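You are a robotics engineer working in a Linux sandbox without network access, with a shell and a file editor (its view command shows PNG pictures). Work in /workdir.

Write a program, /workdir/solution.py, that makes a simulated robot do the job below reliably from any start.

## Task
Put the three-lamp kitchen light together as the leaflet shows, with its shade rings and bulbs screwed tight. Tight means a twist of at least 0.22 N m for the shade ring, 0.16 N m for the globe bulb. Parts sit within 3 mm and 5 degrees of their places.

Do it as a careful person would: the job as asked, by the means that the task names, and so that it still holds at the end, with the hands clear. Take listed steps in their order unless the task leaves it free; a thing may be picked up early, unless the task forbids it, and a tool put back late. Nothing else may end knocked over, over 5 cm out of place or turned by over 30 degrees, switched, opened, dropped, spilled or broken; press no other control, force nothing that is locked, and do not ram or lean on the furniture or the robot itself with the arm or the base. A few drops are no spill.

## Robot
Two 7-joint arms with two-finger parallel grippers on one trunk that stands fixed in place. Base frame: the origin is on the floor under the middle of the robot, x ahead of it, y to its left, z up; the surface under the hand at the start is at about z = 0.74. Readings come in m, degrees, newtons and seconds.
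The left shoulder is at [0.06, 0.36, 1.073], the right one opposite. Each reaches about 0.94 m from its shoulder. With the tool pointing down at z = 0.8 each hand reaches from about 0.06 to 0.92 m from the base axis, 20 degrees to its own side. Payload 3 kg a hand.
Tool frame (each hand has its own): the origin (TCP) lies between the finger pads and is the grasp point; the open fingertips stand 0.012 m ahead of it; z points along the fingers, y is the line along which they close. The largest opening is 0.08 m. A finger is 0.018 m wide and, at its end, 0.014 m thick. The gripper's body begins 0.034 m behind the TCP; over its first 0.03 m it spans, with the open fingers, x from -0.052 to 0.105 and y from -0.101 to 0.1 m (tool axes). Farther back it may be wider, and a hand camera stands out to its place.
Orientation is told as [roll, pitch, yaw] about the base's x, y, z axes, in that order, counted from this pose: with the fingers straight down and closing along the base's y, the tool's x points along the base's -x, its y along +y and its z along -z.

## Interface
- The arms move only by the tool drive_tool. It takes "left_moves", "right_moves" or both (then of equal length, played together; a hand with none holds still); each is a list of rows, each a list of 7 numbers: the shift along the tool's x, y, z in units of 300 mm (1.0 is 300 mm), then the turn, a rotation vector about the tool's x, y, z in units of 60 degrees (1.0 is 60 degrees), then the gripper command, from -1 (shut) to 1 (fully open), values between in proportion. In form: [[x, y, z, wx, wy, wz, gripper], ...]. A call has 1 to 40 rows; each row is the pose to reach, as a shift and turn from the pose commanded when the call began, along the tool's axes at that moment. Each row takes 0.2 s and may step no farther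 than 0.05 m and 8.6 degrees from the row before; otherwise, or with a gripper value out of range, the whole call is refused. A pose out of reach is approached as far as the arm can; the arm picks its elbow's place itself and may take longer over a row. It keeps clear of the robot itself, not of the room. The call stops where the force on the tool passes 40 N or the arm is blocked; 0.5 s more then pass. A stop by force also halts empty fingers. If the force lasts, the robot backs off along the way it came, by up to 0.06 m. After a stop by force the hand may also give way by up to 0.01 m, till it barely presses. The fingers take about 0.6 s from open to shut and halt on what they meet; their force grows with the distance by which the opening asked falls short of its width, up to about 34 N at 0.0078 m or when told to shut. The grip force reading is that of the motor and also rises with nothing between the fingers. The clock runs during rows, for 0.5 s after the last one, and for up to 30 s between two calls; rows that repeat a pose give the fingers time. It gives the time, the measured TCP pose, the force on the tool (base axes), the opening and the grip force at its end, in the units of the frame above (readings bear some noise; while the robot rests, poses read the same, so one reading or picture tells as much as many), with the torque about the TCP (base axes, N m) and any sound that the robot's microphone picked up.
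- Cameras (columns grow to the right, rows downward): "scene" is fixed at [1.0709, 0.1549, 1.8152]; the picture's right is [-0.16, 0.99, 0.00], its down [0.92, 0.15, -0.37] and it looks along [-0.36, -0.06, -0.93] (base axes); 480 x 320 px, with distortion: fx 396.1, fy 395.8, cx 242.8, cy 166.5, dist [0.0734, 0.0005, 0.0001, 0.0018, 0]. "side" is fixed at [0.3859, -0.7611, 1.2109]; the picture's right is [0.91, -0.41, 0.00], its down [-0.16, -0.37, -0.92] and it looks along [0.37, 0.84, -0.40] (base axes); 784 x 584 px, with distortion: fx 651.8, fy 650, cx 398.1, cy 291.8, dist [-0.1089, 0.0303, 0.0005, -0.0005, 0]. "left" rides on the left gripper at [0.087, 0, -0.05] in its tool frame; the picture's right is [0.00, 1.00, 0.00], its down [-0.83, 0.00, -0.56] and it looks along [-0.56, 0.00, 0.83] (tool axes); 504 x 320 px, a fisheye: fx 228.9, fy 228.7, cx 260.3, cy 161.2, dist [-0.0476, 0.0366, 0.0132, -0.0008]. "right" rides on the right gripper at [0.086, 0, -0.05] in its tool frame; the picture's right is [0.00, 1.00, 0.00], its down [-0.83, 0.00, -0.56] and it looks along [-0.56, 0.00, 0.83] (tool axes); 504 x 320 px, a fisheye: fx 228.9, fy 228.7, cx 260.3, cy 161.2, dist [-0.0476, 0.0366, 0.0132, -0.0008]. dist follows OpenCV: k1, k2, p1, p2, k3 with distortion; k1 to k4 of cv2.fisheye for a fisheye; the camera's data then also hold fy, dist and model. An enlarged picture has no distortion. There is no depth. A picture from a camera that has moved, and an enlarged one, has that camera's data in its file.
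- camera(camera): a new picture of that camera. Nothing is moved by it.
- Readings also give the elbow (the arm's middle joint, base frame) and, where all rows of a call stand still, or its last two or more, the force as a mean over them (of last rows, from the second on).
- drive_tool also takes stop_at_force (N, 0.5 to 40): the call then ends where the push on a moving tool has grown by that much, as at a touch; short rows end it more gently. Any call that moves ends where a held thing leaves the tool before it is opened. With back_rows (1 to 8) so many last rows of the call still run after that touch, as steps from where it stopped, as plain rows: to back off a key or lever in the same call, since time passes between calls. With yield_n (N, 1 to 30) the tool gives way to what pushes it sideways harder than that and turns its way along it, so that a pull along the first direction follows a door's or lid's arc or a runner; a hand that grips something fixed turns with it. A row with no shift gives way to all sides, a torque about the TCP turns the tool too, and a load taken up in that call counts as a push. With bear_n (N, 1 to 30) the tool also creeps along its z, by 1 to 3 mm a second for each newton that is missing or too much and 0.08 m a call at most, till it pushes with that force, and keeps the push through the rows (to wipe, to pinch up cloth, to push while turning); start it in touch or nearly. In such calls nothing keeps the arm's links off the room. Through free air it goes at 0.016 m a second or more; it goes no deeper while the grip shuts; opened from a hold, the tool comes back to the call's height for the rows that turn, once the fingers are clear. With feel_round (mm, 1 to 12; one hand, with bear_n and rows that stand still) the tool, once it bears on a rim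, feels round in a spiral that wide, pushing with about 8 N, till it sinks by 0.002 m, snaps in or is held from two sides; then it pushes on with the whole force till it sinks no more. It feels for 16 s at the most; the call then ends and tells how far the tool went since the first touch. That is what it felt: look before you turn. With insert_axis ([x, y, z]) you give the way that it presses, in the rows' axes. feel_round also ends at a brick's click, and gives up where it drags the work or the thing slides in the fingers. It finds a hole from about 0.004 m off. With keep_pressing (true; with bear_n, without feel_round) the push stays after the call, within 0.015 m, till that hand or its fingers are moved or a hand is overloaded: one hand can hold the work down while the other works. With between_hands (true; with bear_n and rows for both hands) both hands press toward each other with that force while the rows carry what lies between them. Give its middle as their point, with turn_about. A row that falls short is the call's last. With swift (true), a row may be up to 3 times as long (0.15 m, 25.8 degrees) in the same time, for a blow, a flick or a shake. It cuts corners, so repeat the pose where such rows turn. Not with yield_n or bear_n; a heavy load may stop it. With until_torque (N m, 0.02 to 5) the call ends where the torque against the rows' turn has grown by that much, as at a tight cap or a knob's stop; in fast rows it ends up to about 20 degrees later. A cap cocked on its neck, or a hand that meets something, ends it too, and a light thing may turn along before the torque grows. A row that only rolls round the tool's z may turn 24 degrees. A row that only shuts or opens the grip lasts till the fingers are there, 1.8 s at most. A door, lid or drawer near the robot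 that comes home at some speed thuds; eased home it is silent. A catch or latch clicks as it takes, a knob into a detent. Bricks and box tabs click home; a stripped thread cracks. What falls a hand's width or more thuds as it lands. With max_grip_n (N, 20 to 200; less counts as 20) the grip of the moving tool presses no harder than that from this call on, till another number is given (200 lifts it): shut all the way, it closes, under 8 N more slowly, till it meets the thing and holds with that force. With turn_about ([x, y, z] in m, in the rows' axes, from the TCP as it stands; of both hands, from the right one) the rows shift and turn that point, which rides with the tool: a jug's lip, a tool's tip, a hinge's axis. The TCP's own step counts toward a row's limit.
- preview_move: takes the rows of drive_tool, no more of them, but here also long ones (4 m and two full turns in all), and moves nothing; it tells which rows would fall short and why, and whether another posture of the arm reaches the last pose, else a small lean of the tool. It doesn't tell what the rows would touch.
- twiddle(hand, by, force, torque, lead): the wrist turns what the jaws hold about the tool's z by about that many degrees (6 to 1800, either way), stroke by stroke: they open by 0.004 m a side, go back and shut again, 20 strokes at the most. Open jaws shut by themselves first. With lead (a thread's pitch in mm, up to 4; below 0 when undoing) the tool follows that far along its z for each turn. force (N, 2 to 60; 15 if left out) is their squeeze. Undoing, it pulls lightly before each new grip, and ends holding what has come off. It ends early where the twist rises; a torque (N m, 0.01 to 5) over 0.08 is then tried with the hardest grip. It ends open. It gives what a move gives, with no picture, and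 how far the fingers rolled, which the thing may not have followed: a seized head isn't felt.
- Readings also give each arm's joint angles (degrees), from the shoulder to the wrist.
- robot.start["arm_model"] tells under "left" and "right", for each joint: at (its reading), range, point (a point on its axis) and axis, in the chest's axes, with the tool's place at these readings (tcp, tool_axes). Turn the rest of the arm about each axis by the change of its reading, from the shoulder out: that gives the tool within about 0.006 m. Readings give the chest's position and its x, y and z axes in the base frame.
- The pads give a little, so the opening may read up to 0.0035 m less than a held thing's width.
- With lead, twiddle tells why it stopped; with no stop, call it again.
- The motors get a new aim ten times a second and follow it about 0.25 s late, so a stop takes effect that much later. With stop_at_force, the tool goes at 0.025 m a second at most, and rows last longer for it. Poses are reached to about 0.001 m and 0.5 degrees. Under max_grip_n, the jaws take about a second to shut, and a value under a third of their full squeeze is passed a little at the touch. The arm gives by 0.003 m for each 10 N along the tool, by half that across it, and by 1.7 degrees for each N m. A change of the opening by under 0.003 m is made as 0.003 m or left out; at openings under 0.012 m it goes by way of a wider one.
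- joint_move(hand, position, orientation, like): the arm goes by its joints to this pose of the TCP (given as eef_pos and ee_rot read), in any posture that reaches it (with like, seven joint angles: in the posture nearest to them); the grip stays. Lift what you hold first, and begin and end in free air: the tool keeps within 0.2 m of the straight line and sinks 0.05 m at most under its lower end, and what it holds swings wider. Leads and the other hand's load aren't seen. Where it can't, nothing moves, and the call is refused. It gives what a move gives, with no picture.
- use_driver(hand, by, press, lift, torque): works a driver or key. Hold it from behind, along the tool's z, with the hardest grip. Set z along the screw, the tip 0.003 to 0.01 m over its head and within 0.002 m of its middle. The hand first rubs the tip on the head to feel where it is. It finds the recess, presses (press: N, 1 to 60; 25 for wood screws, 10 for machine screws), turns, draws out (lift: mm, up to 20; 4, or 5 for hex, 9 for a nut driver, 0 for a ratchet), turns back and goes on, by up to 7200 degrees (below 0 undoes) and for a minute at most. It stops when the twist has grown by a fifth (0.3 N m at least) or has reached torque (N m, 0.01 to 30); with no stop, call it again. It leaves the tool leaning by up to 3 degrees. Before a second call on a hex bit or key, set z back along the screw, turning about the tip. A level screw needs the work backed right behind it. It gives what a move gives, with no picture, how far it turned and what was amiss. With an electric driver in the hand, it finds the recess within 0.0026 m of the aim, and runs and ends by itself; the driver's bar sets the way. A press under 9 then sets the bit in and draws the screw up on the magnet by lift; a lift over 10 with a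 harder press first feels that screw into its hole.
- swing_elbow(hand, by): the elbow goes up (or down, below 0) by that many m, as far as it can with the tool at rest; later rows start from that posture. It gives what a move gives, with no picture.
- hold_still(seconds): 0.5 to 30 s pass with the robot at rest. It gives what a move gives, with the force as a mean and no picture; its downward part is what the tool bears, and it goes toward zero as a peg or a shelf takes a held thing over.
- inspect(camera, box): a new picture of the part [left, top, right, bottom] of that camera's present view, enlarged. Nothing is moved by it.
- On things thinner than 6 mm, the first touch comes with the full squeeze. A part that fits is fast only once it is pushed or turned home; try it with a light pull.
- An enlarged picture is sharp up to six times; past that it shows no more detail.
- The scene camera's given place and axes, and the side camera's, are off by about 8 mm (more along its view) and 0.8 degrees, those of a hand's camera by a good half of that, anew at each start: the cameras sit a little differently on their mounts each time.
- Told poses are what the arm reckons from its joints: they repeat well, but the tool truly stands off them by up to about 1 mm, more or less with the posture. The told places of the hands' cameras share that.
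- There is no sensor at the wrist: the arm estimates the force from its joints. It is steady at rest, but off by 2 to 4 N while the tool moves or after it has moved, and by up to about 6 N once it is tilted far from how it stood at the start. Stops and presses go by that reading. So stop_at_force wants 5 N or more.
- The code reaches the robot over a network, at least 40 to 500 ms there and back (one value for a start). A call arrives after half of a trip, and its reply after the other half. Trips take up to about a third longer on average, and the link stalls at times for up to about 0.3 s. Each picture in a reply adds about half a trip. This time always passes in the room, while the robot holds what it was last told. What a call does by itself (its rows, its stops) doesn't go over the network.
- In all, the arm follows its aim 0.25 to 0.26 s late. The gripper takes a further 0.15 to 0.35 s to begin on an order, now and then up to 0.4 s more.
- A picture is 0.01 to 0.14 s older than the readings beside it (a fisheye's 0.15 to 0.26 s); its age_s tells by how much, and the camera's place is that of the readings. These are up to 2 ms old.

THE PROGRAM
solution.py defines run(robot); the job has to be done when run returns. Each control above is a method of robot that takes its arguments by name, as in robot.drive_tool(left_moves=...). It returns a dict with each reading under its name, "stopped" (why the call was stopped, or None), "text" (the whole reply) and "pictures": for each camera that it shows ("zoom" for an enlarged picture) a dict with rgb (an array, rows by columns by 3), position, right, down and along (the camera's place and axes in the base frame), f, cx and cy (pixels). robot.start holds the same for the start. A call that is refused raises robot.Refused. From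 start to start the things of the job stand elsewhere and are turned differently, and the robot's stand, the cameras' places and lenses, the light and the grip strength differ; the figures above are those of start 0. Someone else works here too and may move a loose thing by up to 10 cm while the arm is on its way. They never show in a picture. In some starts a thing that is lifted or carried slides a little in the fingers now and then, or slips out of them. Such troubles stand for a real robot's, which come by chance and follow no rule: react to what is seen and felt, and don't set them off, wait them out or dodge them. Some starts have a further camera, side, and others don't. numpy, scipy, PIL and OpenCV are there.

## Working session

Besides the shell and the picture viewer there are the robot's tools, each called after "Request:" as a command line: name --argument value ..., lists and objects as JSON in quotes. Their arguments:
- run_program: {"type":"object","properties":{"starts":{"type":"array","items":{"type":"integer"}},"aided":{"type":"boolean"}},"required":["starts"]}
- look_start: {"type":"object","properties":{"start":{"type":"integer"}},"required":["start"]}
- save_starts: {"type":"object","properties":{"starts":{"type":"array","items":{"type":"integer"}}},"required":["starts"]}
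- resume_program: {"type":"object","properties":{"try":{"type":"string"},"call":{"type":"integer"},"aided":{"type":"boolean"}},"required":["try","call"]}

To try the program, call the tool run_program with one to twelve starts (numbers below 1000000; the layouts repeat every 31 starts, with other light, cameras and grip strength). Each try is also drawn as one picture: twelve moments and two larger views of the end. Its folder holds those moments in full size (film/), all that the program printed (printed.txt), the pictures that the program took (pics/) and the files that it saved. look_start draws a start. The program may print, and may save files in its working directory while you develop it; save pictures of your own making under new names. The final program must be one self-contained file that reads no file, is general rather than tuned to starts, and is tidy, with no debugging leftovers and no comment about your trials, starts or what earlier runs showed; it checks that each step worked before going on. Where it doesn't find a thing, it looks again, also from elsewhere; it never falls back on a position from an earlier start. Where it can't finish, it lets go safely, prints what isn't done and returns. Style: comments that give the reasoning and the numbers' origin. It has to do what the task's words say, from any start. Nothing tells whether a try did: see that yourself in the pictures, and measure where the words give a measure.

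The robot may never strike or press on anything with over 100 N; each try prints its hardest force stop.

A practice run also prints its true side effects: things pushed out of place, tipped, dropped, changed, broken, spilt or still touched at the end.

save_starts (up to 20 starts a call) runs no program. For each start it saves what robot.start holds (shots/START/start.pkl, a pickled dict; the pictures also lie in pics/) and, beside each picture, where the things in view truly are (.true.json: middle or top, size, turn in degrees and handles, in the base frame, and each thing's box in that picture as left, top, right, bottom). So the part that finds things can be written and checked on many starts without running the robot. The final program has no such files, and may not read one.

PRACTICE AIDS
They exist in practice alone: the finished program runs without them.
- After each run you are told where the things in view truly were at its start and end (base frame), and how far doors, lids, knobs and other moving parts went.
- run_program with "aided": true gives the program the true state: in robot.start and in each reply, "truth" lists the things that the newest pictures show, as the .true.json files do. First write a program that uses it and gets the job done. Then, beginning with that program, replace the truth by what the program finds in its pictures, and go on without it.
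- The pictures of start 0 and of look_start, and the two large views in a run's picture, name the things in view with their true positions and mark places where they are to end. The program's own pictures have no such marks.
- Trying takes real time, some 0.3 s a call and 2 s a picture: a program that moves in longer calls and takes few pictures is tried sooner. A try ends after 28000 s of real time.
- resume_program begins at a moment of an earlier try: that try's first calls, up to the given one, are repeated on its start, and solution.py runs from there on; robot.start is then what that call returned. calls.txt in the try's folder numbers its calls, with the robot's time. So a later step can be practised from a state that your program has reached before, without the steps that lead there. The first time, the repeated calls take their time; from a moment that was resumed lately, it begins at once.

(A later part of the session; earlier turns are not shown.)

```bash
cd /workdir; cat src/e_plan.py src/f_job.py; cat dev/tail.py; cat dev/build.sh
```

```text
# ---------------------------------------------------------------- the things on the table

SOCKET_PITCH = 0.165
SIDES = ("left", "middle", "right")
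LEFT, MIDDLE, RIGHT = range(3)

# Sizes in m. grasp: the TCP above the foot; width: the opening read when it is held; gape: the opening
# to come down round it; seat: its foot against the socket's top when it is put on; lean: how many
# degrees the hand may lean in order to reach it.
Part = namedtuple("Part", "radius height grasp width gape seat lean")
PARTS = {
    "sleeve": Part(0.024, 0.035, 0.026, 0.047, 0.064, -0.051, 7),
    "shade": Part(0.0725, 0.034, 0.035, 0.0022, 0.02, -0.016, 25),  # by its rim; any deeper and a finger tips it
    "ring": Part(0.027, 0.016, 0.015, 0.0525, 0.068, -0.003, 5),  # the fingertips are 3 mm off the table
    "bulb": Part(0.0235, 0.077, 0.0535, 0.0468, 0.062, -0.011, 31),  # at the globe's equator
    "socket": Part(0.02, 0.0, -0.025, 0.039, 0.06, 0.0, 15),  # the bar's handle; its "foot" is its top
}
Held = namedtuple("Held", "kind foot axis")  # in the tool's axes
BULB_IN_CARD = TABLE + 0.004


class Thing:
    """A part that lies loose."""

    def __init__(self, kind, foot, axis=Z):
        self.kind, self.foot, self.axis = kind, foot, axis

    @property
    def middle(self):
        """A fit is surest of this point."""
        return self.foot + 0.6 * PARTS[self.kind].height * self.axis

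    def column(self):
        part = PARTS[self.kind]
        return [*self.foot[:2], part.radius, self.foot[2] + part.height]


def sockets_of(middle, direction):
    return np.array([at(middle[:2] + k * SOCKET_PITCH * direction[:2], SOCKET_TOP) for k in (1, 0, -1)])


def bar_columns(sockets, shades=()):
    """The bar, 460 x 80 x 22 mm, as upright cylinders (x, y, radius, top), with shades on the given sockets."""
    middle, along = sockets[MIDDLE, :2], unit(sockets[LEFT] - sockets[RIGHT])[:2]
    across = np.array([-along[1], along[0]])
    columns = [[*(middle + s * along), 0.043, TABLE + 0.022] for s in np.linspace(-0.19, 0.19, 13)]
    columns += [[*(middle + s * along + t * across), 0.017, TABLE + 0.022] for s in (-0.218, 0.218) for t in (-0.028, 0.028)]
    columns += [[*socket[:2], 0.025, SOCKET_TOP] for socket in sockets]
    return columns + [[*sockets[k, :2], PARTS["shade"].radius, SOCKET_TOP + 0.018] for k in shades]


def hand_points(gape):
    """Points on the lower faces of the hand, in the tool's axes."""
    # From x, to x, half the width and z of: fingertips, finger roots, body, camera, and the last two farther back.
    faces = [(-0.01, 0.01, gape / 2 + 0.015, 0.012), (-0.012, 0.012, gape / 2 + 0.03, -0.012),
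             (-0.032, 0.032, 0.101, -0.034), (-0.052, 0.105, 0.04, -0.034),
             (-0.032, 0.032, 0.101, -0.08), (-0.052, 0.105, 0.04, -0.08)]
    return np.array([[x, y, z] for x0, x1, half, z in faces for x in np.linspace(x0, x1, int((x1 - x0) / 0.015) + 2)
                     for y in np.linspace(-half, half, int(half / 0.0075) + 2)])


Choice = namedtuple("Choice", "cost room pose")


def choose(arm, kind, foot, options, columns):
    """The best of some (cost, pose) at a part: within reach, and with room to come straight down."""
    hand, best = hand_points(PARTS[kind].gape), Choice(np.inf, -np.inf, None)
    columns = np.array([c for c in columns if 0.01 < apart(c, foot) < 0.3] + [[0, 0, 0, 0]])
    for cost, pose in sorted(options, key=lambda option: option[0]):
        if cost < best.cost and arm.reaches(pose):
            points = pose.position + hand @ pose.rotation.T
            gaps = apart(points[:, None], columns) - columns[:, 2]
            room = np.min(gaps[points[:, 2:] < columns[:, 3] + 0.004], initial=0.02)  # 20 mm are plenty
            cost += (0.02 - room) / 0.005 + max(0.008 - room, 0) / MM  # the survey errs by 3 mm
            if cost < best.cost and room > 0 and points[:, 2].min() > TABLE + MM:
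                best = Choice(cost, room, pose)
    return best


def awkward(arm, kind, wrist):
    """A shade is best held by the rim next to the shoulder, all else with the wrist straight."""
    return abs(wrist + (arm.outward * 90 if kind == "shade" else 0)) / 60


def taking(arm, kind, foot, columns, pitches=(0,)):
    """How to grip a standing part. The hand leans only to reach it, or by one of `pitches` to get at it."""
    part, options = PARTS[kind], []
    for wrist, pitch in itertools.product(arm.wrists(), pitches):
        rotation = arm.upright(foot, wrist).rotation
        place = foot + part.grasp * Z - (arm.outward * part.radius if kind == "shade" else 0) * rotation[:, 1]
        place[2] += 0.009 * np.sin(np.radians(abs(pitch)))  # a fingertip's corner comes that much lower
        lean = np.degrees(max(arm.distance(place) - REACH, 0) / 0.19)
        rotation = turn(lean * unit(np.cross(place - arm.shoulder, Z))) @ rotation @ turn(pitch * Y)
        if lean < part.lean:
            options.append((0.3 * (lean + abs(pitch)) + awkward(arm, kind, wrist), Pose(place, rotation)))
    return choose(arm, kind, foot, options, columns)


def righted(rotation, held, foot):
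    """The hand's pose, near that level rotation, for the held part to stand upright at a place."""
    axis = rotation @ held.axis
    if angle(axis, Z) > 1.5:  # less is within the error of a fit
        rotation = turn(angle(axis, Z) * unit(np.cross(axis, Z))) @ rotation
    return Pose(foot - rotation @ held.foot, rotation)


def placing(arm, held, foot, columns):
    """How to set the held part upright at a place."""
    options = [(awkward(arm, held.kind, wrist), righted(arm.upright(foot, wrist).rotation, held, foot))
               for wrist in arm.wrists()]
    return choose(arm, held.kind, foot, options, columns)


def lookup(table_map, places):
    cells = np.clip(np.rint((places[..., :2] - GRID[0, 0]) / CELL).astype(int), 0, np.array(table_map.shape) - 1)
    return table_map[cells[..., 0], cells[..., 1]]


def swept_gaps(points, sockets, options):
    """The least distance of each point from the bar while it moves to each of the optional places."""
    steps = [sockets + t * (options - sockets) for t in np.linspace(0.2, 1, 9)]
    return np.min([gap_to_bar(points, s[:, MIDDLE], unit(s[:, LEFT] - s[:, RIGHT])) for s in steps], axis=0)


def gap_to_bar(points, middles, directions):
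    """Level distance of each point from the bar's edge, for each of its poses."""
    offset = points[:, :2] - middles[:, None, :2]
    along = (offset * directions[:, None, :2]).sum(2)
    across = offset[..., 0] * directions[:, None, 1] - offset[..., 1] * directions[:, None, 0]
    return np.hypot(np.maximum(np.abs(along) - 0.23, 0), np.maximum(np.abs(across) - 0.04, 0))


def plan_bar(sockets, loose, fixtures, strange, shoulders):
    """Where to set the bar so that the left hand reaches all sockets and the right hand the right one.

    Screwing needs an upright hand, which rarely reaches the right socket as the bar lies, and the bulbs
    can only get to the left hand by way of a socket that both reach. Sleeves and rings in the way can be
    set aside, at a cost; shades and the bulbs' card must be missed.
    """
    middle, direction = sockets[MIDDLE], unit(sockets[LEFT] - sockets[RIGHT])
    x, y, swing = (a.ravel() for a in np.meshgrid(np.arange(0.66, 0.82, 0.005), np.arange(-0.14, 0.14, 0.005),
                                                  np.arange(-24, 25, 3)))
    directions = Rotation.from_rotvec(np.outer(swing, Z), degrees=True).apply(direction)
    options = (np.c_[x, y, np.full(len(x), SOCKET_TOP)][:, None]
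               + SOCKET_PITCH * np.arange(2, -1, -1)[:, None] * directions[:, None])
    reached = np.maximum(apart(options, shoulders[0]).max(1), apart(options[:, RIGHT], shoulders[1])) < REACH - 0.004
    options, swing = options[reached], swing[reached]
    columns = np.array([thing.column() for thing in loose] + fixtures)
    gaps = swept_gaps(columns, sockets, options) - columns[:, 2]
    nearest = apart(columns[None, :, None], options[:, None]).min(2)
    cost = 8 * apart(options[:, MIDDLE], middle) + 0.01 * np.abs(swing) - 8 * options[:, MIDDLE, 0]
    for k, kind in enumerate([thing.kind for thing in loose] + ["card"] * len(fixtures)):
        if kind == "sleeve":
            cost += (gaps[:, k] < 0.012) | (nearest[:, k] < 0.088)
        elif kind == "ring":
            cost += 0.5 * (gaps[:, k] < 0.012) + 0.7 * (nearest[:, k] < 0.135)
        else:
            cost += 20 * ramp(-gaps[:, k], -0.015, 0) + 100 * (gaps[:, k] < 0.004)
            if kind == "bulb":  # the back of the hand has to pass the shade on the right socket
                cost += 10 * ramp(-nearest[:, k], -0.14, -0.12)
    for end in (LEFT, MIDDLE, RIGHT):  # the turning hand needs 0.11 m round a socket
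        cost += 10 * ramp(-lookup(strange, options[:, end]), -0.11, -0.07)
    return options[cost.argmin()]



# ---------------------------------------------------------------- the job

STEPS = ("sleeve", "shade", "ring", "bulb")
GENTLE, FIRM, HARD = 22, 28, 200  # N of grip
# In m. home: the foot against the socket's top when it is tight; grasp: the TCP above the foot while
# screwing, for a ring so high that the fingers stay off the shade; grip: for the last turn, less on glass.
Thread = namedtuple("Thread", "pitch home grasp grip")
THREADS = {"ring": Thread(0.003, -0.014, 0.0205, HARD), "bulb": Thread(0.0036, -0.022, 0.0535, FIRM)}
# N m. The 0.22 and 0.16 asked for, with a margin for the reading's noise and for the thread's own friction;
# from about 0.8 on, the bar would turn on the table.
TIGHT = 0.38
PITCHES = (0, -12, 12, -24, 24)
# Where the left hand stands to look over the table, and where else if something is missing.
LOOKOUTS = (((0.68, 0.12), (0.68, 0.4), (0.62, -0.16)), ((0.56, 0.0), (0.74, 0.26), (0.58, 0.46), (0.52, -0.26)))


class Job:
    def __init__(self, robot):
        readings = dict(robot.start)
        self.left, self.right = Arm(robot, "left", readings), Arm(robot, "right", readings)
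        self.sockets = None
        self.loose = []
        self.card = []
        self.front = self.strange = None
        self.done = {kind: set() for kind in STEPS}
        self.offered = set()  # (kind, socket) where a part may have been left unfinished

    # ---- knowing where things are

    def use(self, arm):
        (self.right if arm is self.left else self.left).park()
        if not arm.calibrated:
            if self.sockets is None:
                self.sockets = self.bar_in_view(arm)
            arm.calibrate(self.sockets[arm.distance(self.sockets).argmin()])
        return arm

    def overview(self, arm, x, y):
        arm.grip = 1
        arm.travel(arm.upright(arm.within_reach(np.array([x, y, OVERVIEW])), -arm.heading([x, y])), within=0.015)
        return Map(arm.look())

    def bar_in_view(self, arm):
        for x, y in [(0.68, 0.12), (0.72, 0.25), (0.62, -0.05)]:
            found = self.overview(arm, x, y).bar()
            if found:
                return sockets_of(*found)
        raise Setback("the bar is not to be seen")

    def locate_bar(self):
        if not self.left.calibrated:
            self.sockets = None
        arm = self.use(self.left)
        fits = [search(arm.look(socket, 0.05), "socket", socket, 0.015) for socket in self.bar_in_view(arm)]
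        sockets = np.array([result.foot for result in fits])
        if np.abs(apart(sockets[1:], sockets[:-1]) - SOCKET_PITCH).max() > 0.004:
            raise Setback("the sockets are not clear to see")
        self.sockets = sockets

    def survey(self):
        """Find all parts that are not in their places yet."""
        arm = self.use(self.left)
        left_over = list(filter(None, (self.look_at_socket(arm, kind, k) for kind, k in self.offered)))
        maps = []
        for places in LOOKOUTS:
            maps += [self.overview(arm, x, y) for x, y in places]
            self.front = self.front or max(m.front() for m in maps)
            self.loose = list(left_over)
            for kind in ("shade", "sleeve", "ring", "bulb"):
                z = BULB_IN_CARD if kind == "bulb" else TABLE
                for _, foot in sorted((seen for m in maps for seen in m.parts(kind, z)), key=lambda seen: -seen[0]):
                    taken = np.array(bar_columns(self.sockets) + [thing.column() for thing in self.loose])
                    free = np.all(apart(taken, foot) > taken[:, 2] + PARTS[kind].radius - 0.015)
                    if self.missing(kind) and free and foot[0] > self.front:
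                        self.loose.append(Thing(kind, foot))
            if not any(map(self.missing, STEPS)):
                break
        if not self.card:  # 200 x 64 x 24 mm, under the three bulbs
            self.card = [[*thing.foot[:2], 0.046, TABLE + 0.024] for thing in self.things("bulb")]
        if self.strange is None:
            known = np.max([m.flat("wood", TABLE) for m in maps], axis=0) > 0.5
            for x, y, radius, top in self.columns():  # with what each hides behind it
                known |= apart(GRID, [x, y]) < radius + 0.01 + min(top - TABLE, 0.04)
            other = cv2.morphologyEx((~known & (GRID[..., 0] > self.front + 0.03)).astype(np.uint8),
                                     cv2.MORPH_OPEN, np.ones((11, 11)))
            self.strange = cv2.distanceTransform(1 - other, cv2.DIST_L2, 5) * CELL

    def things(self, kind):
        return [thing for thing in self.loose if thing.kind == kind]

    def missing(self, kind):
        return len(self.things(kind)) + len(self.done[kind]) < 3

    def columns(self, without=None, sockets=None, shades=None):
        """All that stands on the table, now or with the bar elsewhere or with more shades on it."""
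        sockets = self.sockets if sockets is None else sockets
        return (bar_columns(sockets, self.done["shade"] if shades is None else shades) + self.card
                + [[*sockets[k, :2], PARTS["bulb"].radius, SOCKET_TOP + 0.055] for k in self.done["bulb"]]
                + [thing.column() for thing in self.loose if thing is not without])

    def look_at_socket(self, arm, kind, k):
        """The part of that kind on a socket, as seen from just above; None if there is none."""
        part, foot = PARTS[kind], self.sockets[k] + PARTS[kind].seat * Z
        height = max(foot[2] + part.height, SOCKET_TOP) + 0.04
        if apart(arm.position, foot) < part.radius + 0.01 and arm.position[2] < height:
            arm.go(Pose(at(arm.position, height), arm.rotation))
        else:
            arm.grip = 1
            arm.travel(arm.upright(arm.within_reach(at(foot, height))))
        middle = foot + 0.6 * part.height * Z
        view = arm.look(middle, part.radius + 0.025)
        found = max((fit(view, kind, foot + dz * Z, Z, [0.005 * X, 0.005 * Y, 0.005 * Z], [4 * X, 4 * Y], middle + dz * Z)
                     for dz in (-0.009, 0, 0.009)), key=lambda result: result.support)
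        # The socket's own edges can stand in for half of an outline; a shade's white on white shows little more.
< truncated lines 282-403 >
...m.levelled()), within=0.004)
            arm.roll(arm.wrist - arm.wrist_range[1], arm.aim.position[2] - place[2])
            arm.go(Pose(place, arm.levelled()), within=0.001)
            start, stopped = arm.wrist, None
            if seated:
                twist = self.tighten(arm, kind)
                if twist > TIGHT:
                    print(f"The {SIDES[k]} {kind} took a twist of {twist:.2f} N m.")
                    return
            else:
                arm.shut(GENTLE)
                self.check_hold(arm, kind)
                stroke = start - arm.wrist_range[0] - 15
                stopped = arm.roll(stroke, np.clip(level - lowest, 0, thread.pitch * stroke / 360),
                                   step=20, until_torque=0.32)
                arm.open(part.gape)
            turned = start - arm.wrist
            level -= thread.pitch * turned / 360
            # Noise also ends a stroke now and then, but seldom near the thread's end or at its very start.
            seated = stopped and (level < lowest or turned < 35)
        raise Setback(f"the {kind} does not come tight")

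    def tighten(self, arm, kind):
        """Give a seated part its last degrees; tells the twist that it bore in the end.

        A stop by torque is of no use here: the hand overruns it and swings back, which loosens the part
        again. So it only steps forward, through more than one of a ring's twelve flats if need be.
        """
        idle = arm.twist
        arm.shut(THREADS[kind].grip)
        self.check_hold(arm, kind)
        for _ in range(16):
            arm.roll(2.5)
            if arm.twist - idle > TIGHT + 0.12:
                break
        loaded = arm.twist
        arm.open(PARTS[kind].gape)
        return loaded - arm.twist  # the arm has not moved in between, so the offset drops out

    # ---- making room

    def room_at(self, kind, foot, columns):
        """The room that the better placed hand has for taking a part there without leaning."""
        return max(taking(arm, kind, foot, columns).room for arm in (self.left, self.right))

    def set_aside(self, arm, thing, sockets, shades):
        """Move a part to where the left hand can take it once the bar is there and has those shades."""
        kind, radius = thing.kind, PARTS[thing.kind].radius
        spots = np.c_[GRID[::5, ::5].reshape(-1, 2), np.full(GRID[::5, ::5, 0].size, TABLE)]
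        spots = spots[(spots[:, 0] > self.front + radius + 0.015) & (lookup(self.strange, spots) > radius + 0.07)
                      & (np.maximum(arm.distance(spots), self.left.distance(spots)) < REACH - 0.01)]
        now, later = self.columns(thing), self.columns(thing, sockets, shades)
        columns = np.array(now + later)
        gap = np.minimum((apart(spots[:, None], columns) - columns[:, 2]).min(1),
                         swept_gaps(spots, self.sockets, sockets[None])[0]) - radius
        spots, gap = spots[gap > 0.015], gap[gap > 0.015]
        costs = apart(spots, thing.foot) + 10 * np.maximum(0.035 - gap, 0)
        last = bar_columns(sockets, range(3)) + later if kind == "ring" else later
        best = (np.inf, None)
        for k in costs.argsort():
            if costs[k] < best[0]:
                rooms = [taking(hand, kind, spots[k], among).room
                         for hand, among in ((arm, now), (self.left, later), (self.left, last))]
                cost = costs[k] + ramp(-np.array(rooms), -0.014, -0.004) @ [1, 1, 0.4]
                if cost < best[0] and min(rooms[:2]) > 0.002:
                    best = (cost, spots[k])
        if best[1] is None:
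            raise Setback(f"there is no free place for the {kind}")
        return self.put_down(arm, self.take(arm, thing), best[1])

    def hand_for(self, thing, handicap):
        """The hand that takes a part more easily, with a handicap for the right one; None if neither can."""
        costs = [taking(arm, thing.kind, thing.foot, self.columns(thing), PITCHES).cost for arm in (self.left, self.right)]
        if min(costs) < np.inf:
            return self.left if costs[0] < costs[1] + handicap else self.right
        return None

    def clear_away(self, things, sockets, shades):
        """Set parts aside, first those that a hand gets at."""
        while things:
            free = [thing for thing in things if self.hand_for(thing, 0)]
            if not free:
                raise Setback(f"no hand has room at the {things[0].kind}")
            things.remove(free[0])
            self.set_aside(self.hand_for(free[0], 3), free[0], sockets, shades)

    def place_bar(self):
        """Lift the bar by its middle socket to where both hands can work on it."""
        for _ in range(3):
            if max(self.left.distance(self.sockets).max(), self.right.distance(self.sockets[RIGHT])) < REACH + 0.003:
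                return
            goal = plan_bar(self.sockets, self.loose, self.card, self.strange, [self.left.shoulder, self.right.shoulder])
            self.clear_away([thing for thing in self.things("sleeve") + self.things("ring")
                             if swept_gaps(thing.foot[None], self.sockets, goal[None])[0, 0] < PARTS[thing.kind].radius + 0.008
                             or self.room_at(thing.kind, thing.foot, bar_columns(goal)) < 0.005], goal, ())
            arm, handle = self.left, Thing("socket", self.sockets[MIDDLE])
            self.take(arm, handle)
            before, after = (unit(s[LEFT] - s[RIGHT]) for s in (self.sockets, goal))
            start = arm.aim
            end = Pose(start.position + goal[MIDDLE] - handle.foot,
                       turn(np.degrees(np.arcsin(np.cross(before, after)))) @ start.rotation)
            lift = 0.013 * Z  # its 15 N pull the arm down by 5 mm of this
            stopped = arm.follow([Pose(start.position + lift, start.rotation), Pose(end.position + lift, end.rotation), end],
                                 speed=0.015)
            if stopped:
                arm.touch(Pose(at(arm.position, end.position[2]), arm.rotation))
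            arm.open(PARTS["socket"].gape)
            self.locate_bar()
        raise Setback("the bar does not get within reach")

    def free_rings(self):
        """Rings that would end under a shade's rim could not be taken, so they move out first."""
        self.clear_away([thing for thing in sorted(self.things("ring"), key=lambda thing: thing.foot[0])
                         if self.room_at("ring", thing.foot, self.columns(thing, shades=range(3))) < 0.006],
                        self.sockets, range(3))

    # ---- the leaflet's steps

    def fetch(self, kind, k):
        """Take a part for a socket; gives the hand that has it and how it holds it."""
        # First what was left on the light. The right socket gets what lies worst for the left hand.
        for thing in sorted(self.things(kind), key=lambda thing: (
                thing.foot[2] < TABLE + 0.03, self.left.distance(thing.foot) * (-1 if k == RIGHT else 1))):
            arm = self.hand_for(thing, 1 if k == RIGHT else 15 if kind == "bulb" else 3)
            if arm is self.right and k != RIGHT:
                if kind == "bulb":  # it cannot stand on the table, so the right socket holds it for the left hand
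                    self.put_on(arm, self.take(arm, thing), RIGHT)
                    thing = Thing(kind, self.sockets[RIGHT] + PARTS[kind].seat * Z)
                    self.loose.append(thing)
                else:
                    thing = self.set_aside(arm, thing, self.sockets, self.done["shade"])
                arm = self.left
            if arm:
                return arm, self.take(arm, thing)
        raise Setback(f"no {kind} is to be seen that a hand can take")

    def install(self, kind, k):
        seat = PARTS[kind].seat
        levels = {thing: self.level_on(thing, k) for thing in self.things(kind)}
        thing = min(levels, key=levels.get, default=None)
        if thing and abs(levels[thing] - seat + 0.006) < 0.009:  # on already, and perhaps screwed part way
            self.loose.remove(thing)
            self.sockets[k] = at(thing.middle, SOCKET_TOP)
            arm, level = self.use(self.left), levels[thing]
        else:
            arm, held = self.fetch(kind, k)
            self.put_on(arm, held, k)
            level = seat
        if kind in THREADS:
            self.screw(arm, kind, k, level)
        found = self.look_at_socket(arm, kind, k)
        home = THREADS[kind].home if kind in THREADS else seat
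        if not found or abs(self.level_on(found, k) - home) > 0.0025:
            raise Setback(f"the {kind} does not sit right")
        self.done[kind].add(k)
        self.offered.discard((kind, k))

    def let_go(self):
        """Empty the hands: what is still held goes back to where it was taken."""
        for arm in (self.left, self.right):
            if arm.grip < 0:
                try:
                    if arm.origin and arm.width > 0.001 and arm.reading("finger_force") > 5:
                        arm.travel(Pose(arm.origin.position + 0.025 * Z, arm.origin.rotation))
                        arm.touch(arm.origin)
                except Setback:
                    arm.touch(Pose(at(arm.position, TABLE + 0.015), arm.rotation))
                arm.open(min(arm.width + 0.016, 0.08))

    def insist(self, step, *arguments):
        """Do a step; after a setback, see afresh where everything is and try again."""
        for attempt in range(6):
            try:
                if attempt:
                    self.let_go()
                    if not self.done["shade"] and not self.offered:
                        self.locate_bar()
                    self.survey()
                return step(*arguments)
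            except Setback as setback:
                print(f"Setback: {setback}")
        raise Setback("a step failed six times")

    def assemble(self):
        self.insist(self.locate_bar)
        self.insist(self.survey)
        self.insist(self.place_bar)
        for kind in STEPS:
            if kind == "shade":
                self.insist(self.free_rings)
            # The right socket stays free for passing bulbs on, and so gets its own last.
            for k in (LEFT, MIDDLE, RIGHT) if kind == "bulb" else (RIGHT, MIDDLE, LEFT):
                self.insist(self.install, kind, k)


def run(robot):
    job = Job(robot)
    for action in (job.assemble, job.let_go, job.left.park, job.right.park):
        try:
            action()
        except (Setback, robot.Refused) as trouble:
            print(f"Could not {action.__name__.replace('_', ' ')}: {trouble}")
    undone = [f"{side} {kind}" for kind in STEPS for k, side in enumerate(SIDES) if k not in job.done[kind]]
    print("Not done: " + ", ".join(undone) if undone else "The light is assembled, with rings and bulbs tight.")


# ======== DEV ONLY: logging against the truth ========
import pickle as _pk, traceback as _tb, builtins as _b
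_S={'truth':[], 'fits':[], 'n':0, 'job':None, 'views':{}}
_LOG=open('log.txt','w')
def _f(v,k=1,n=1): return '['+' '.join(f'{x*k:.{n}f}' for x in np.ravel(v))+']'
def _t(): return _S['job'].left.readings['time'] if _S['job'] else 0
def log(*a): _b.print(f'{_t():6.1f}',*a,file=_LOG,flush=True)
def print(*a): log('PRINT',*a); ("took a twist" in a[0]) or _b.print(f"{_t():.0f}",*[str(x)[:150] for x in a])
_N={'sleeve':'brass sleeve','ring':'shade ring','shade':'barn shade','bulb':'globe bulb'}
def _near(kind,foot,axis=Z):
    if kind=='socket':
        L=[t for t in _S['truth'] if t['name'].startswith('three')]
        if not L: return ''
        a=np.radians(L[0]['yaw']); P=sockets_of(np.array(L[0]['centre']),np.array([np.cos(a),np.sin(a)]))
        return 'dT'+_f(min((foot-p for p in P),key=np.linalg.norm),1e3)
    L=[t for t in _S['truth'] if t['name']==_N[kind]]
    if not L: return ''
    c=foot+axis*PARTS[kind].height/2; t=min(L,key=lambda t:np.linalg.norm(c-t['centre']))
    return 'dT'+_f(c-t['centre'],1e3)+f" tilt {t['tilt']}"
class _R:
    def __init__(s,r): s.r=r; s.start=r.start; s.Refused=r.Refused
    def __getattr__(s,name):
        def call(**k):
            o=getattr(s.r,name)(**k); _S['n']+=1
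            if 'truth' in o and o.get('pictures'): _S['truth']=o['truth']
            if name=='drive_tool':
                h='left' if 'left_moves' in k else 'right'
                ex=' | '.join(l for l in o['text'].split('\n') if ('heard' in l or 'short' in l or 'reach' in l))[:200]
                log(f"  c{_S['n']} {h[0]} n{len(k[h+'_moves'])}",{a:b for a,b in k.items() if 'moves' not in a} or '',_f(o[h+'_eef_pos'],1e3),_f(o[h+'_ee_rot']),'j7',o[h+'_joint angles'][6],'F',_f(o[h+'_force']),'Tz',o[h+'_ft_torque'][2],'w',round(o[h+'_gripper_width']*1e3,1),o[h+'_finger_force'],('STOP '+o['stopped'][:140]) if o['stopped'] else '',ex)
            return o
        return call
_look=Arm.look
def look(s,*a):
    v=_look(s,*a); v.n=_S['n']; _S['views'][v.n]=dict(lens={k:x for k,x in v.lens.items() if k!='rgb'},eye=v.eye,axes=v.axes,side=s.side,pos=s.position,rot=s.rotation,truth=_S['truth'],t=_t()); return v
Arm.look=look
_depth=[0]
def _wrapfit(fn,tag):
    def w(view,kind,*a,**k):
        _depth[0]+=1; r=fn(view,kind,*a,**k); _depth[0]-=1
        if not _depth[0]:
            _S['fits'].append((tag,view.n,kind,a,k,tuple(r),_tb.extract_stack()[-2].name))
            if r.support>0.55 or _tb.extract_stack()[-2].name!='look_in_hand' or kind!='bulb': log(f' {tag} {kind} v{view.n} {_tb.extract_stack()[-2].name} sup {r.support:.2f} d',_f(r.foot-a[0],1e3),'ax',_f(r.axis[:2],57.3),_near(kind,r.foot,r.axis))
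        return r
    return w
fit=_wrapfit(fit,'fit'); search=_wrapfit(search,'search')
def _wrap(cls,name,after=None):
    fn=getattr(cls,name)
    def w(s,*a,**k):
        log('>',name,*[getattr(x,'side',None) or (x.kind+_f(x.foot,1e3,0) if hasattr(x,'kind') else _f(x,1e3,0) if isinstance(x,np.ndarray) else x) for x in a])
        r=fn(s,*a,**k)
        if after: after(s,r)
        return r
    setattr(cls,name,w)
for _n in('install','take','put_on','put_down','screw','tighten','set_aside','place_bar','free_rings','let_go'): _wrap(Job,_n)
_wrap(Job,'look_at_socket')
_wrap(Job,'survey',lambda s,r:[log('  ',t.kind,_f(t.foot,1e3,0),_f(t.axis,1,2)) for t in s.loose]+[log('   front',s.front)])
_wrap(Job,'locate_bar',lambda s,r:log('   sockets',_f(s.sockets[:,:2],1e3)))
_wrap(Arm,'calibrate',lambda s,r:log('   mount',_f(s.mount,1e3),_f(s.mount_turn,1,2)))
_init=Job.__init__
def _i(s,r): _init(s,r); _S['job']=s
Job.__init__=_i
_run=run
def run(robot):
    try: _run(_R(robot))
    except Exception: print('EXC'); _b.print(_tb.format_exc()[-900:]); log(_tb.format_exc())
    finally: _pk.dump({k:_S[k] for k in('fits','views')},open('dbg.pkl','wb'))
#!/bin/bash
# usage: dev/build.sh [dev] [extra file]
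cd /workdir; cat src/[a-z]_*.py > solution.py
[ "$1" = dev ] && cat dev/tail.py >> solution.py
[ -n "$2" ] && cat $2 >> solution.py
python3 -m py_compile solution.py && wc -l solution.py
```

```bash
cd /workdir; sed -n 100,245p src/f_job.py
```

```text
                + [[*sockets[k, :2], PARTS["bulb"].radius, SOCKET_TOP + 0.055] for k in self.done["bulb"]]
                + [thing.column() for thing in self.loose if thing is not without])

    def look_at_socket(self, arm, kind, k):
        """The part of that kind on a socket, as seen from just above; None if there is none."""
        part, foot = PARTS[kind], self.sockets[k] + PARTS[kind].seat * Z
        height = max(foot[2] + part.height, SOCKET_TOP) + 0.04
        if apart(arm.position, foot) < part.radius + 0.01 and arm.position[2] < height:
            arm.go(Pose(at(arm.position, height), arm.rotation))
        else:
            arm.grip = 1
            arm.travel(arm.upright(arm.within_reach(at(foot, height))))
        middle = foot + 0.6 * part.height * Z
        view = arm.look(middle, part.radius + 0.025)
        found = max((fit(view, kind, foot + dz * Z, Z, [0.005 * X, 0.005 * Y, 0.005 * Z], [4 * X, 4 * Y], middle + dz * Z)
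                     for dz in (-0.009, 0, 0.009)), key=lambda result: result.support)
        # The socket's own edges can stand in for half of an outline; a shade's white on white shows little more.
        return Thing(kind, found.foot, found.axis) if found.support > (0.38 if kind == "shade" else 0.54) else None

    def level_on(self, thing, k):
        """How high a part's foot is against the socket's top, if it sits centred and straight."""
        level = thing.foot[2] - SOCKET_TOP
        # That far down the socket itself centres it, even if the bar has shifted under a twist.
        centred = apart(thing.middle, self.sockets[k]) < (0.012 if level < -0.008 else 0.004)
        return level if centred and angle(thing.axis, Z) < 9 else np.inf

    # ---- single moves

    def take(self, arm, thing):
        """Grip a part where it stands."""
        kind, part = thing.kind, PARTS[thing.kind]
        self.use(arm)
        pose = taking(arm, kind, thing.foot, self.columns(thing), PITCHES).pose
        if pose is None:
            raise Setback(f"the {arm.side} hand has no room at the {kind}")
        rise = max(thing.foot[2] + part.height + 0.03, TABLE + 0.07) - pose.position[2]
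        back = rise * pose.rotation[:, 2] / pose.rotation[2, 2]  # leaning fingers have to come in lengthwise
        arm.grip = part.gape / 0.04 - 1
        arm.travel(Pose(pose.position + back, pose.rotation))
        # This last look comes only now, because someone may have moved the part meanwhile.
        found = search(arm.look(thing.middle, part.radius + 0.025), kind, thing.foot, 0.012)
        if found.support < 0.45:
            raise Setback(f"the {kind} is no longer where it was")
        pose = Pose(pose.position + found.foot - thing.foot, pose.rotation)
        thing.foot = found.foot
        if apart(pose.position + back, arm.position) > 0.002:
            arm.go(Pose(pose.position + back, pose.rotation))
        if arm.touch(pose) > 0.003:
            raise Setback(f"the fingers met something beside the {kind}")
        arm.shut(GENTLE if kind == "bulb" else HARD)
        self.check_hold(arm, kind)
        if thing in self.loose:
            self.loose.remove(thing)
            arm.origin = pose
        return Held(kind, arm.rotation.T @ (thing.foot - arm.position), arm.rotation.T @ Z)

    @staticmethod
    def check_hold(arm, kind):
        if abs(arm.width - PARTS[kind].width) > 0.004:
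            raise Setback(f"the {kind} is not in the fingers (opening {arm.width / MM:.1f} mm)")

    @staticmethod
    def look_in_hand(arm, held):
        """The pads fix a part along y, but it can slide and swivel between them, and a shade droops."""
        kind, position, rotation = held.kind, arm.position, arm.rotation
        x, y, z = rotation.T
        view = arm.look(position + rotation @ held.foot, 0.1) if kind == "shade" else arm.look(position + 0.026 * z, 0.06)
        turns = [{"shade": 6, "bulb": 7}.get(kind, 1.5) * x, 10 * y]
        fits = []
        # A globe may lie any way in the fingers, as after leaning in its card; one fit does not span that.
        for a, b in itertools.product((-12, 0, 12) if kind == "bulb" else (0,), repeat=2):
            tipped = turn(a * x + b * y) @ rotation
            fits.append(fit(view, kind, position + tipped @ held.foot, tipped @ held.axis,
                            [0.006 * x, 0.001 * y, 0.008 * z], turns, pivot=position))
        found = max(fits, key=lambda result: result.support * len(result.pixels))
        if found.support < 0.4:
            raise Setback(f"the {kind} has slid far in the fingers")
        return view, Held(kind, rotation.T @ (found.foot - position), rotation.T @ found.axis)

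    def bring(self, arm, held, foot, peek=0.0):
        """Carry a part to above a place; gives the picture there and how the part now lies in the hand."""
        kind = held.kind
        for _ in range(2):
            pose = placing(arm, held, foot, self.columns()).pose
            if pose is None:
                raise Setback(f"the {arm.side} hand has no room to set the {kind} down")
            arm.travel(Pose(at(pose.position - peek * pose.rotation[:, 0], TRAVEL), pose.rotation))
            self.check_hold(arm, kind)
            view, held = self.look_in_hand(arm, held)
            if angle(arm.rotation @ held.axis, Z) < 6:  # or else the hand has to lean anew, and looks again
                break
        return view, held

    def put_down(self, arm, held, spot):
        _, held = self.bring(arm, held, spot)
        pose = righted(arm.levelled(), held, spot)
        arm.go(Pose(at(pose.position, TRAVEL), pose.rotation), Pose(pose.position + 0.02 * Z, pose.rotation))
        if arm.touch(pose) > 0.004:
            raise Setback(f"the {held.kind} did not get down to the table")
        arm.open(PARTS[held.kind].gape)
        self.loose.append(Thing(held.kind, spot))
        return self.loose[-1]

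    def put_on(self, arm, held, k):
        """Lower the held part over or into a socket and let go of it there."""
        kind, part = held.kind, PARTS[held.kind]
        for _ in range(4):
            # A shade hides the socket under it, so the hand first stops to one side.
            view, held = self.bring(arm, held, self.sockets[k] + part.seat * Z, 0.075 if kind == "shade" else 0)
            if kind == "shade":
                view = arm.look(self.sockets[k], 0.04)
            socket = search(view, "socket", self.sockets[k], 0.006)
            if socket.support < 0.5:
                socket = search(arm.look(self.sockets[k], 0.05), "socket", self.sockets[k], 0.025)
            if socket.support < 0.5:
                raise Setback("the socket is not where it was")
            self.sockets[k] = socket.foot
            self.offered.add((kind, k))
            pose = righted(arm.levelled(), held, socket.foot + part.seat * Z)
            arm.go(Pose(at(pose.position, TRAVEL), pose.rotation),
                   Pose(pose.position + (0.008 - part.seat) * Z, pose.rotation), within=0.0012)
            if arm.touch(pose) < 0.002:
                self.check_hold(arm, kind)
                arm.open(part.gape)
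                return
        raise Setback(f"the {kind} does not go on")

    def screw(self, arm, kind, k, level):
        """Screw a part down from that level, in strokes of the wrist, until it is tight."""
        part, thread, socket = PARTS[kind], THREADS[kind], self.sockets[k]
        lowest, seated = thread.home + 0.0015, False
        for _ in range(16):
            place = socket + (max(level, lowest) + thread.grasp) * Z
            if apart(arm.position, place) > 0.02 or arm.position[2] > place[2] + 0.02:
                arm.grip = part.gape / 0.04 - 1
                arm.travel(arm.upright(place + 0.035 * Z))
                if arm.touch(arm.upright(place)) > 0.003:
                    raise Setback(f"the fingers met something beside the {kind}")
            arm.go(Pose(place, arm.levelled()), within=0.004)
            arm.roll(arm.wrist - arm.wrist_range[1], arm.aim.position[2] - place[2])
            arm.go(Pose(place, arm.levelled()), within=0.001)
            start, stopped = arm.wrist, None
            if seated:
                twist = self.tighten(arm, kind)
                if twist > TIGHT:
                    print(f"The {SIDES[k]} {kind} took a twist of {twist:.2f} N m.")
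```

```bash
cd /workdir; cat src/b_see.py src/c_find.py; ls runs | tail -5
```

```text
# ---------------------------------------------------------------- seeing

# All parts are turned about an axis. An outline is given in mm from the part's foot:
# circles as (radius, height, the way its end face looks, whether it is an outer edge),
# walls as (radius, height, radius, height), and a ball as (radius, height).
Shape = namedtuple("Shape", "circles walls ball")
SHAPES = {
    "socket": Shape([(15.4, 0, 1, False), (18.0, 0, 1, False)], [], None),
    "sleeve": Shape([(23.9, 35, 1, True), (21.1, 35, 1, False), (23.9, 0, -1, True), (21.1, 0, -1, False)],
                    [(23.9, 0, 23.9, 35)], None),
    "ring": Shape([(26.9, 16, 1, True), (21.0, 16, 1, False), (26.9, 0, -1, True), (21.0, 0, -1, False)],
                  [(26.9, 0, 26.9, 16)], None),
    "shade": Shape([(72.0, 34, 1, True), (70.6, 34, 1, False), (20.6, 2, 1, False)], [], None),
    "bulb": Shape([(13.0, 5, -1, True), (19.3, 39.3, 0, True)],
                  [(12.8, 6, 12.8, 22), (13.5, 25, 18.8, 39)], (23.5, 53.5)),
}


def outline(shape, foot, axis, eye):
    """Points on the edges of a part that face the eye, and for each a direction across the edge."""
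    height = (eye - foot) @ axis
    toward = unit(eye - foot - height * axis + 1e-9 * X)
    off, aside = (eye - foot) @ toward, np.cross(axis, toward)

    def radial(a):
        return np.outer(np.cos(a), toward) + np.outer(np.sin(a), aside)

    around = (np.arange(48) + 0.5) * np.pi / 24
    points, across = [], []
    for r, z, end, outer in shape.circles:
        out = radial(around)
        p = foot + (r * out + z * axis) * MM
        seen = (end * (height - z * MM) > 0) | (outer & (off * np.cos(around) > r * MM))
        points.append(p[seen])
        across.append(unit(np.cross(np.cross(axis, out), p - eye))[seen])
    for r0, z0, r1, z1 in shape.walls:
        slope = (r1 - r0) / (z1 - z0)
        cosine = (r0 * MM + slope * (height - z0 * MM)) / max(off, 1e-6)
        if abs(cosine) < 1:
            for out in radial(np.arccos(cosine) * np.array([1, -1])):
                t = np.linspace(0.1, 0.9, int((z1 - z0) / 3))[:, None]
                points.append(foot + ((r0 + t * (r1 - r0)) * out + (z0 + t * (z1 - z0)) * axis) * MM)
                across.append(np.tile(unit(out - slope * axis), (len(t), 1)))
    points, across = np.vstack(points), np.vstack(across)
    if shape.ball:
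        r, middle = shape.ball[0] * MM, foot + shape.ball[1] * MM * axis
        rays = unit(points - eye)
        hidden = ((np.linalg.norm(np.cross(middle - eye, rays), axis=1) < r)
                  & ((points - middle) @ unit(eye - middle) < 0))
        sine, sight = r / np.linalg.norm(eye - middle), unit(eye - middle)
        out = sine * sight + np.sqrt(1 - sine ** 2) * (
            np.outer(np.cos(around), np.cross(aside, sight)) + np.outer(np.sin(around), aside))
        out = out[out @ axis > -0.55]  # below that the neck begins
        points, across = np.vstack([points[~hidden], middle + r * out]), np.vstack([across[~hidden], out])
    return points, across


class View:
    """A picture together with the place and axes (right, down, along) of its camera."""

    def __init__(self, picture, eye=None, axes=None):
        self.lens = picture
        self.eye = np.array(picture["position"]) if eye is None else eye
        self.axes = np.array([picture[k] for k in ("right", "down", "along")]) if axes is None else axes
        # On a log scale, light and colour cast only add a constant; the 20 keeps grain in black low.
        self.log = cv2.GaussianBlur(np.log(picture["rgb"].astype(np.float32) + 20), (0, 0), 0.8)
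        self.slope = [cv2.Sobel(self.log, -1, *d, scale=1 / 8) for d in ((1, 0), (0, 1))]

    def project(self, points):
        x, y, z = np.moveaxis((points - self.eye) @ self.axes.T, -1, 0)
        lens = self.lens
        if lens.get("model") == "fisheye":
            r = np.hypot(x, y) + 1e-12
            t = np.minimum(np.arctan2(r, z), 1.5)
            gain = t * (1 + sum(k * t ** (2 * i + 2) for i, k in enumerate(lens["dist"]))) / r
            x, y = x * gain, y * gain
        else:
            x, y = x / np.maximum(z, 1e-3), y / np.maximum(z, 1e-3)
            if lens.get("model") == "radial":
                k1, k2, p1, p2, k3 = lens["dist"]
                rr = np.minimum(x * x + y * y, 2)
                gain = 1 + k1 * rr + k2 * rr ** 2 + k3 * rr ** 3
                x, y = (x * gain + 2 * p1 * x * y + p2 * (rr + 2 * x * x),
                        y * gain + 2 * p2 * x * y + p1 * (rr + 2 * y * y))
        return np.stack([lens["cx"] + lens["f"] * x, lens["cy"] + lens.get("fy", lens["f"]) * y], -1)

    @staticmethod
    def sample(image, pixels, outside=0):
        pixels = pixels.astype(np.float32)
        return cv2.remap(image, pixels[..., 0], pixels[..., 1], cv2.INTER_LINEAR, borderValue=(outside,) * 3)

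    def shows(self, pixels):
        return np.all((pixels > 2) & (pixels < np.array(self.log.shape[1::-1]) - 3), axis=-1)

    def edges(self, pixels, normals, reach):
        """Strength (0 to 1) of edges square to each normal, at whole pixel steps along it."""
        line = pixels[:, None] + normals[:, None] * np.arange(-reach, reach + 1)[:, None]
        gx, gy = (self.sample(s, line) for s in self.slope)
        nx, ny = normals.T[:, :, None, None]
        g = np.maximum(np.linalg.norm(gx * nx + gy * ny, axis=2) - np.linalg.norm(gx * ny - gy * nx, axis=2), 0)
        return g / (g + 0.04)


Fit = namedtuple("Fit", "foot axis support pixels")


def fit(view, kind, foot, axis=Z, shifts=(), turns=(), pivot=None):
    """Lay a part's outline on the edges of a picture.

    The part may shift by up to each of `shifts` (vectors, m) and turn about `pivot` by up to each of
    `turns` (rotation vectors, degrees). The whole range is searched before refining, since rims lie
    only 2 to 3 mm apart. `support` is the share of the outline that then lies on an edge.
    """
    foot, axis = np.array(foot, float), np.array(axis, float)
    pivot = foot if pivot is None else pivot
    shift = np.array([*shifts, *[0 * Z] * len(turns)], float)
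    spin = np.array([*[0 * Z] * len(shifts), *turns], float)
    total = np.zeros(len(shift))
    for span in (1, 0.4, 0, 0, 0):
        points, across = outline(SHAPES[kind], foot, axis, view.eye)
        pixels = view.project(points)
        inside = view.shows(pixels)
        if inside.mean() < 0.5:
            return Fit(foot, axis, 0.0, pixels[:0])
        points, across, pixels = points[inside], across[inside], pixels[inside]
        normals = view.project(points + MM * across) - pixels
        scale = np.linalg.norm(normals, axis=1)  # pixels per mm
        normals /= scale[:, None]
        motion = shift[:, None] + np.cross(np.radians(spin)[:, None], points - pivot)
        effect = (motion * across).sum(2) * scale / MM  # pixels across each edge, per freedom
        if span:
            size = span * np.sqrt((effect ** 2).mean(1))
            step = 1.0
            while np.prod(2 * np.round(size / step) + 1) > 12000:
                step *= 1.15
            tries = np.array(list(itertools.product(
                *[np.linspace(-span, span, 2 * n + 1) if n else [0] for n in np.round(size / step).astype(int)])))
            reach = int(min(span * np.abs(effect).sum(0).max(), 150)) + 3
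            strength = gaussian_filter1d(view.edges(pixels, normals, reach), step / 2, axis=1)
            index = np.clip(np.rint(tries @ effect) + reach, 0, 2 * reach).astype(int)
            score = strength[np.arange(len(points)), index].mean(1) - 0.01 * ((tries + total) ** 2).sum(1)
            move = tries[score.argmax()]
        else:
            strength = view.edges(pixels, normals, 4)
            rows, k = np.arange(len(points)), strength[:, 1:-1].argmax(1) + 1
            before, peak, after = (strength[rows, k + d] for d in (-1, 0, 1))
            found = (peak > 0.3) & (peak >= before) & (peak >= after)
            offset = k - 4 + np.clip(0.5 * (after - before) / np.maximum(2 * peak - before - after, 1e-6), -1, 1)
            slack = np.maximum(0.25 * scale, 0.6)  # the parts are made of flat facets, 0.2 mm off round
            weight = found * peak / (1 + (offset / slack) ** 2) / slack ** 2
            move = np.linalg.solve((effect * weight) @ effect.T + np.eye(len(shift)),
                                   (effect * weight) @ offset - total)
        total += move
        rotation = turn(move @ spin)
        foot, axis = pivot + rotation @ (foot - pivot) + move @ shift, rotation @ axis
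    good = found & (np.abs(offset - move @ effect) < 1.5 * slack)
    return Fit(foot, axis, good.mean(), (pixels + normals * offset[:, None])[good])


def search(view, kind, foot, doubt, depth=0.0):
    """Fit an upright part whose place is known to `doubt`, and its range from the camera to `depth`."""
    steps = np.arange(-int(doubt / 0.0125), int(doubt / 0.0125) + 1) * 0.012
    shifts = [min(doubt, 0.01) * X, min(doubt, 0.01) * Y] + [depth * unit(view.eye - foot)] * (depth > 0)
    return max((fit(view, kind, foot + [dx, dy, 0], shifts=shifts) for dx in steps for dy in steps),
               key=lambda result: result.support)


CELL = 0.002  # of the map of the table; it covers all that the arms reach
GRID = np.stack(np.meshgrid(np.arange(0.48, 1.04, CELL), np.arange(-0.62, 0.72, CELL), indexing="ij"), -1)

# What colour a part shows in level bands round its axis: (colour, height, radii, weight), in mm.
BANDS = {
    "sleeve": [("brass", 35, 10, 23, 0.6), ("brass", 2, 17, 23, 0.4), ("brass", 17, 40, 50, -1)],
    "ring": [("dark", 16, 20, 27, 0.6), ("dark", 1, 20, 27, 0.4), ("dark", 8, 37, 46, -1), ("dark", 8, 0, 7, -0.1)],
    "shade": [("white", 34, 45, 70, 1), ("white", 2, 0, 17, -0.3), ("white", 34, 76, 90, -0.7)],
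    "bulb": [("white", 53, 0, 22, 1), ("white", 53, 28, 38, -0.7)],
}


def ramp(value, low, high):
    return np.clip((value - low) / (high - low), 0, 1)


class Map:
    """A wide picture, sorted into colours and laid flat at any height.

    Colours are taken against the wood, which fills most of the view, so that the light drops out.
    Against it brass has 0.5 less blue on the log scale, white 0.35 more, and black is 1.0 darker.
    """

    def __init__(self, view):
        self.view, self.pixels = view, {}
        table = view.sample(view.log, self.level(TABLE), np.nan)[(GRID[..., 0] > 0.58) & (GRID[..., 0] < 0.9)]
        change = view.log - np.nanmedian(table, axis=0)
        light, blue = change.mean(2), change[..., 2] - change[..., 0]
        brass = ramp(-blue, 0.15, 0.35)
        self.colours = {
            "brass": brass,
            "dark": ramp(-light, 0.3, 0.7) * (1 - brass),
            "white": ramp(blue, 0.1, 0.25) * ramp(light, -0.3, 0),
            "wood": ramp(-np.abs(blue), -0.22, -0.12) * ramp(light, -0.7, -0.5),
        }

    def level(self, z):
        if z not in self.pixels:
            self.pixels[z] = self.view.project(np.dstack([GRID, np.full(GRID.shape[:2], z)]))
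        return self.pixels[z]

    def flat(self, colour, z):
        return self.view.sample(self.colours[colour], self.level(z))

    def parts(self, kind, z):
        """Upright parts with their foot at height z, as (rank, foot); steep views rank higher."""
        radius = np.hypot(*np.mgrid[-45:46, -45:46]) * CELL / MM
        score = 0
        for colour, height, inner, outer, weight in BANDS[kind]:
            band = ((radius >= inner) & (radius <= outer)).astype(np.float32)
            score = score + weight * cv2.filter2D(self.flat(colour, z + height * MM), -1, band / band.sum())
        score = cv2.GaussianBlur(score, (0, 0), 1)
        found = []
        for cell in map(tuple, np.argwhere((score == maximum_filter(score, 21)) & (score > 0.55))):
            foot = at(GRID[cell], z)
            slant = angle(unit(self.view.eye - foot), Z)
            if slant < 55:  # flatter views smear the parts into each other
                found.append((score[cell] - slant / 300, foot))
        return found

    def front(self):
        """The x of the table's near edge."""
        wood = self.flat("wood", TABLE)[:, np.abs(GRID[0, :, 1] - self.view.eye[1]) < 0.2]
        return GRID[np.argmax(wood.mean(1) > 0.6), 0, 0]

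    def bar(self):
        """Middle and direction of the bar: a dark field of 460 x 80 mm, 22 mm high."""
        dark = self.flat("dark", TABLE + 0.022)
        rows, columns = dark.shape
        best = (0, None, None)
        for degrees in range(-90, 90, 2):
            warp = cv2.getRotationMatrix2D((columns / 2, rows / 2), degrees, 1)
            warp[1, 2] += (columns - rows) / 2
            turned = cv2.warpAffine(dark, warp, (columns, columns))
            score = 2.2 * cv2.blur(turned, (231, 41)) - 1.2 * cv2.blur(turned, (251, 61))
            _, peak, _, place = cv2.minMaxLoc(score)
            if peak > best[0]:
                column, row = cv2.invertAffineTransform(warp) @ [*place, 1]
                best = (peak, GRID[0, 0] + CELL * np.array([row, column]), turn(-degrees * Z) @ Y)
        return best[1:] if best[0] > 0.6 else None

017_start29
017_start30
017_start93
017_start94
017_start95
```

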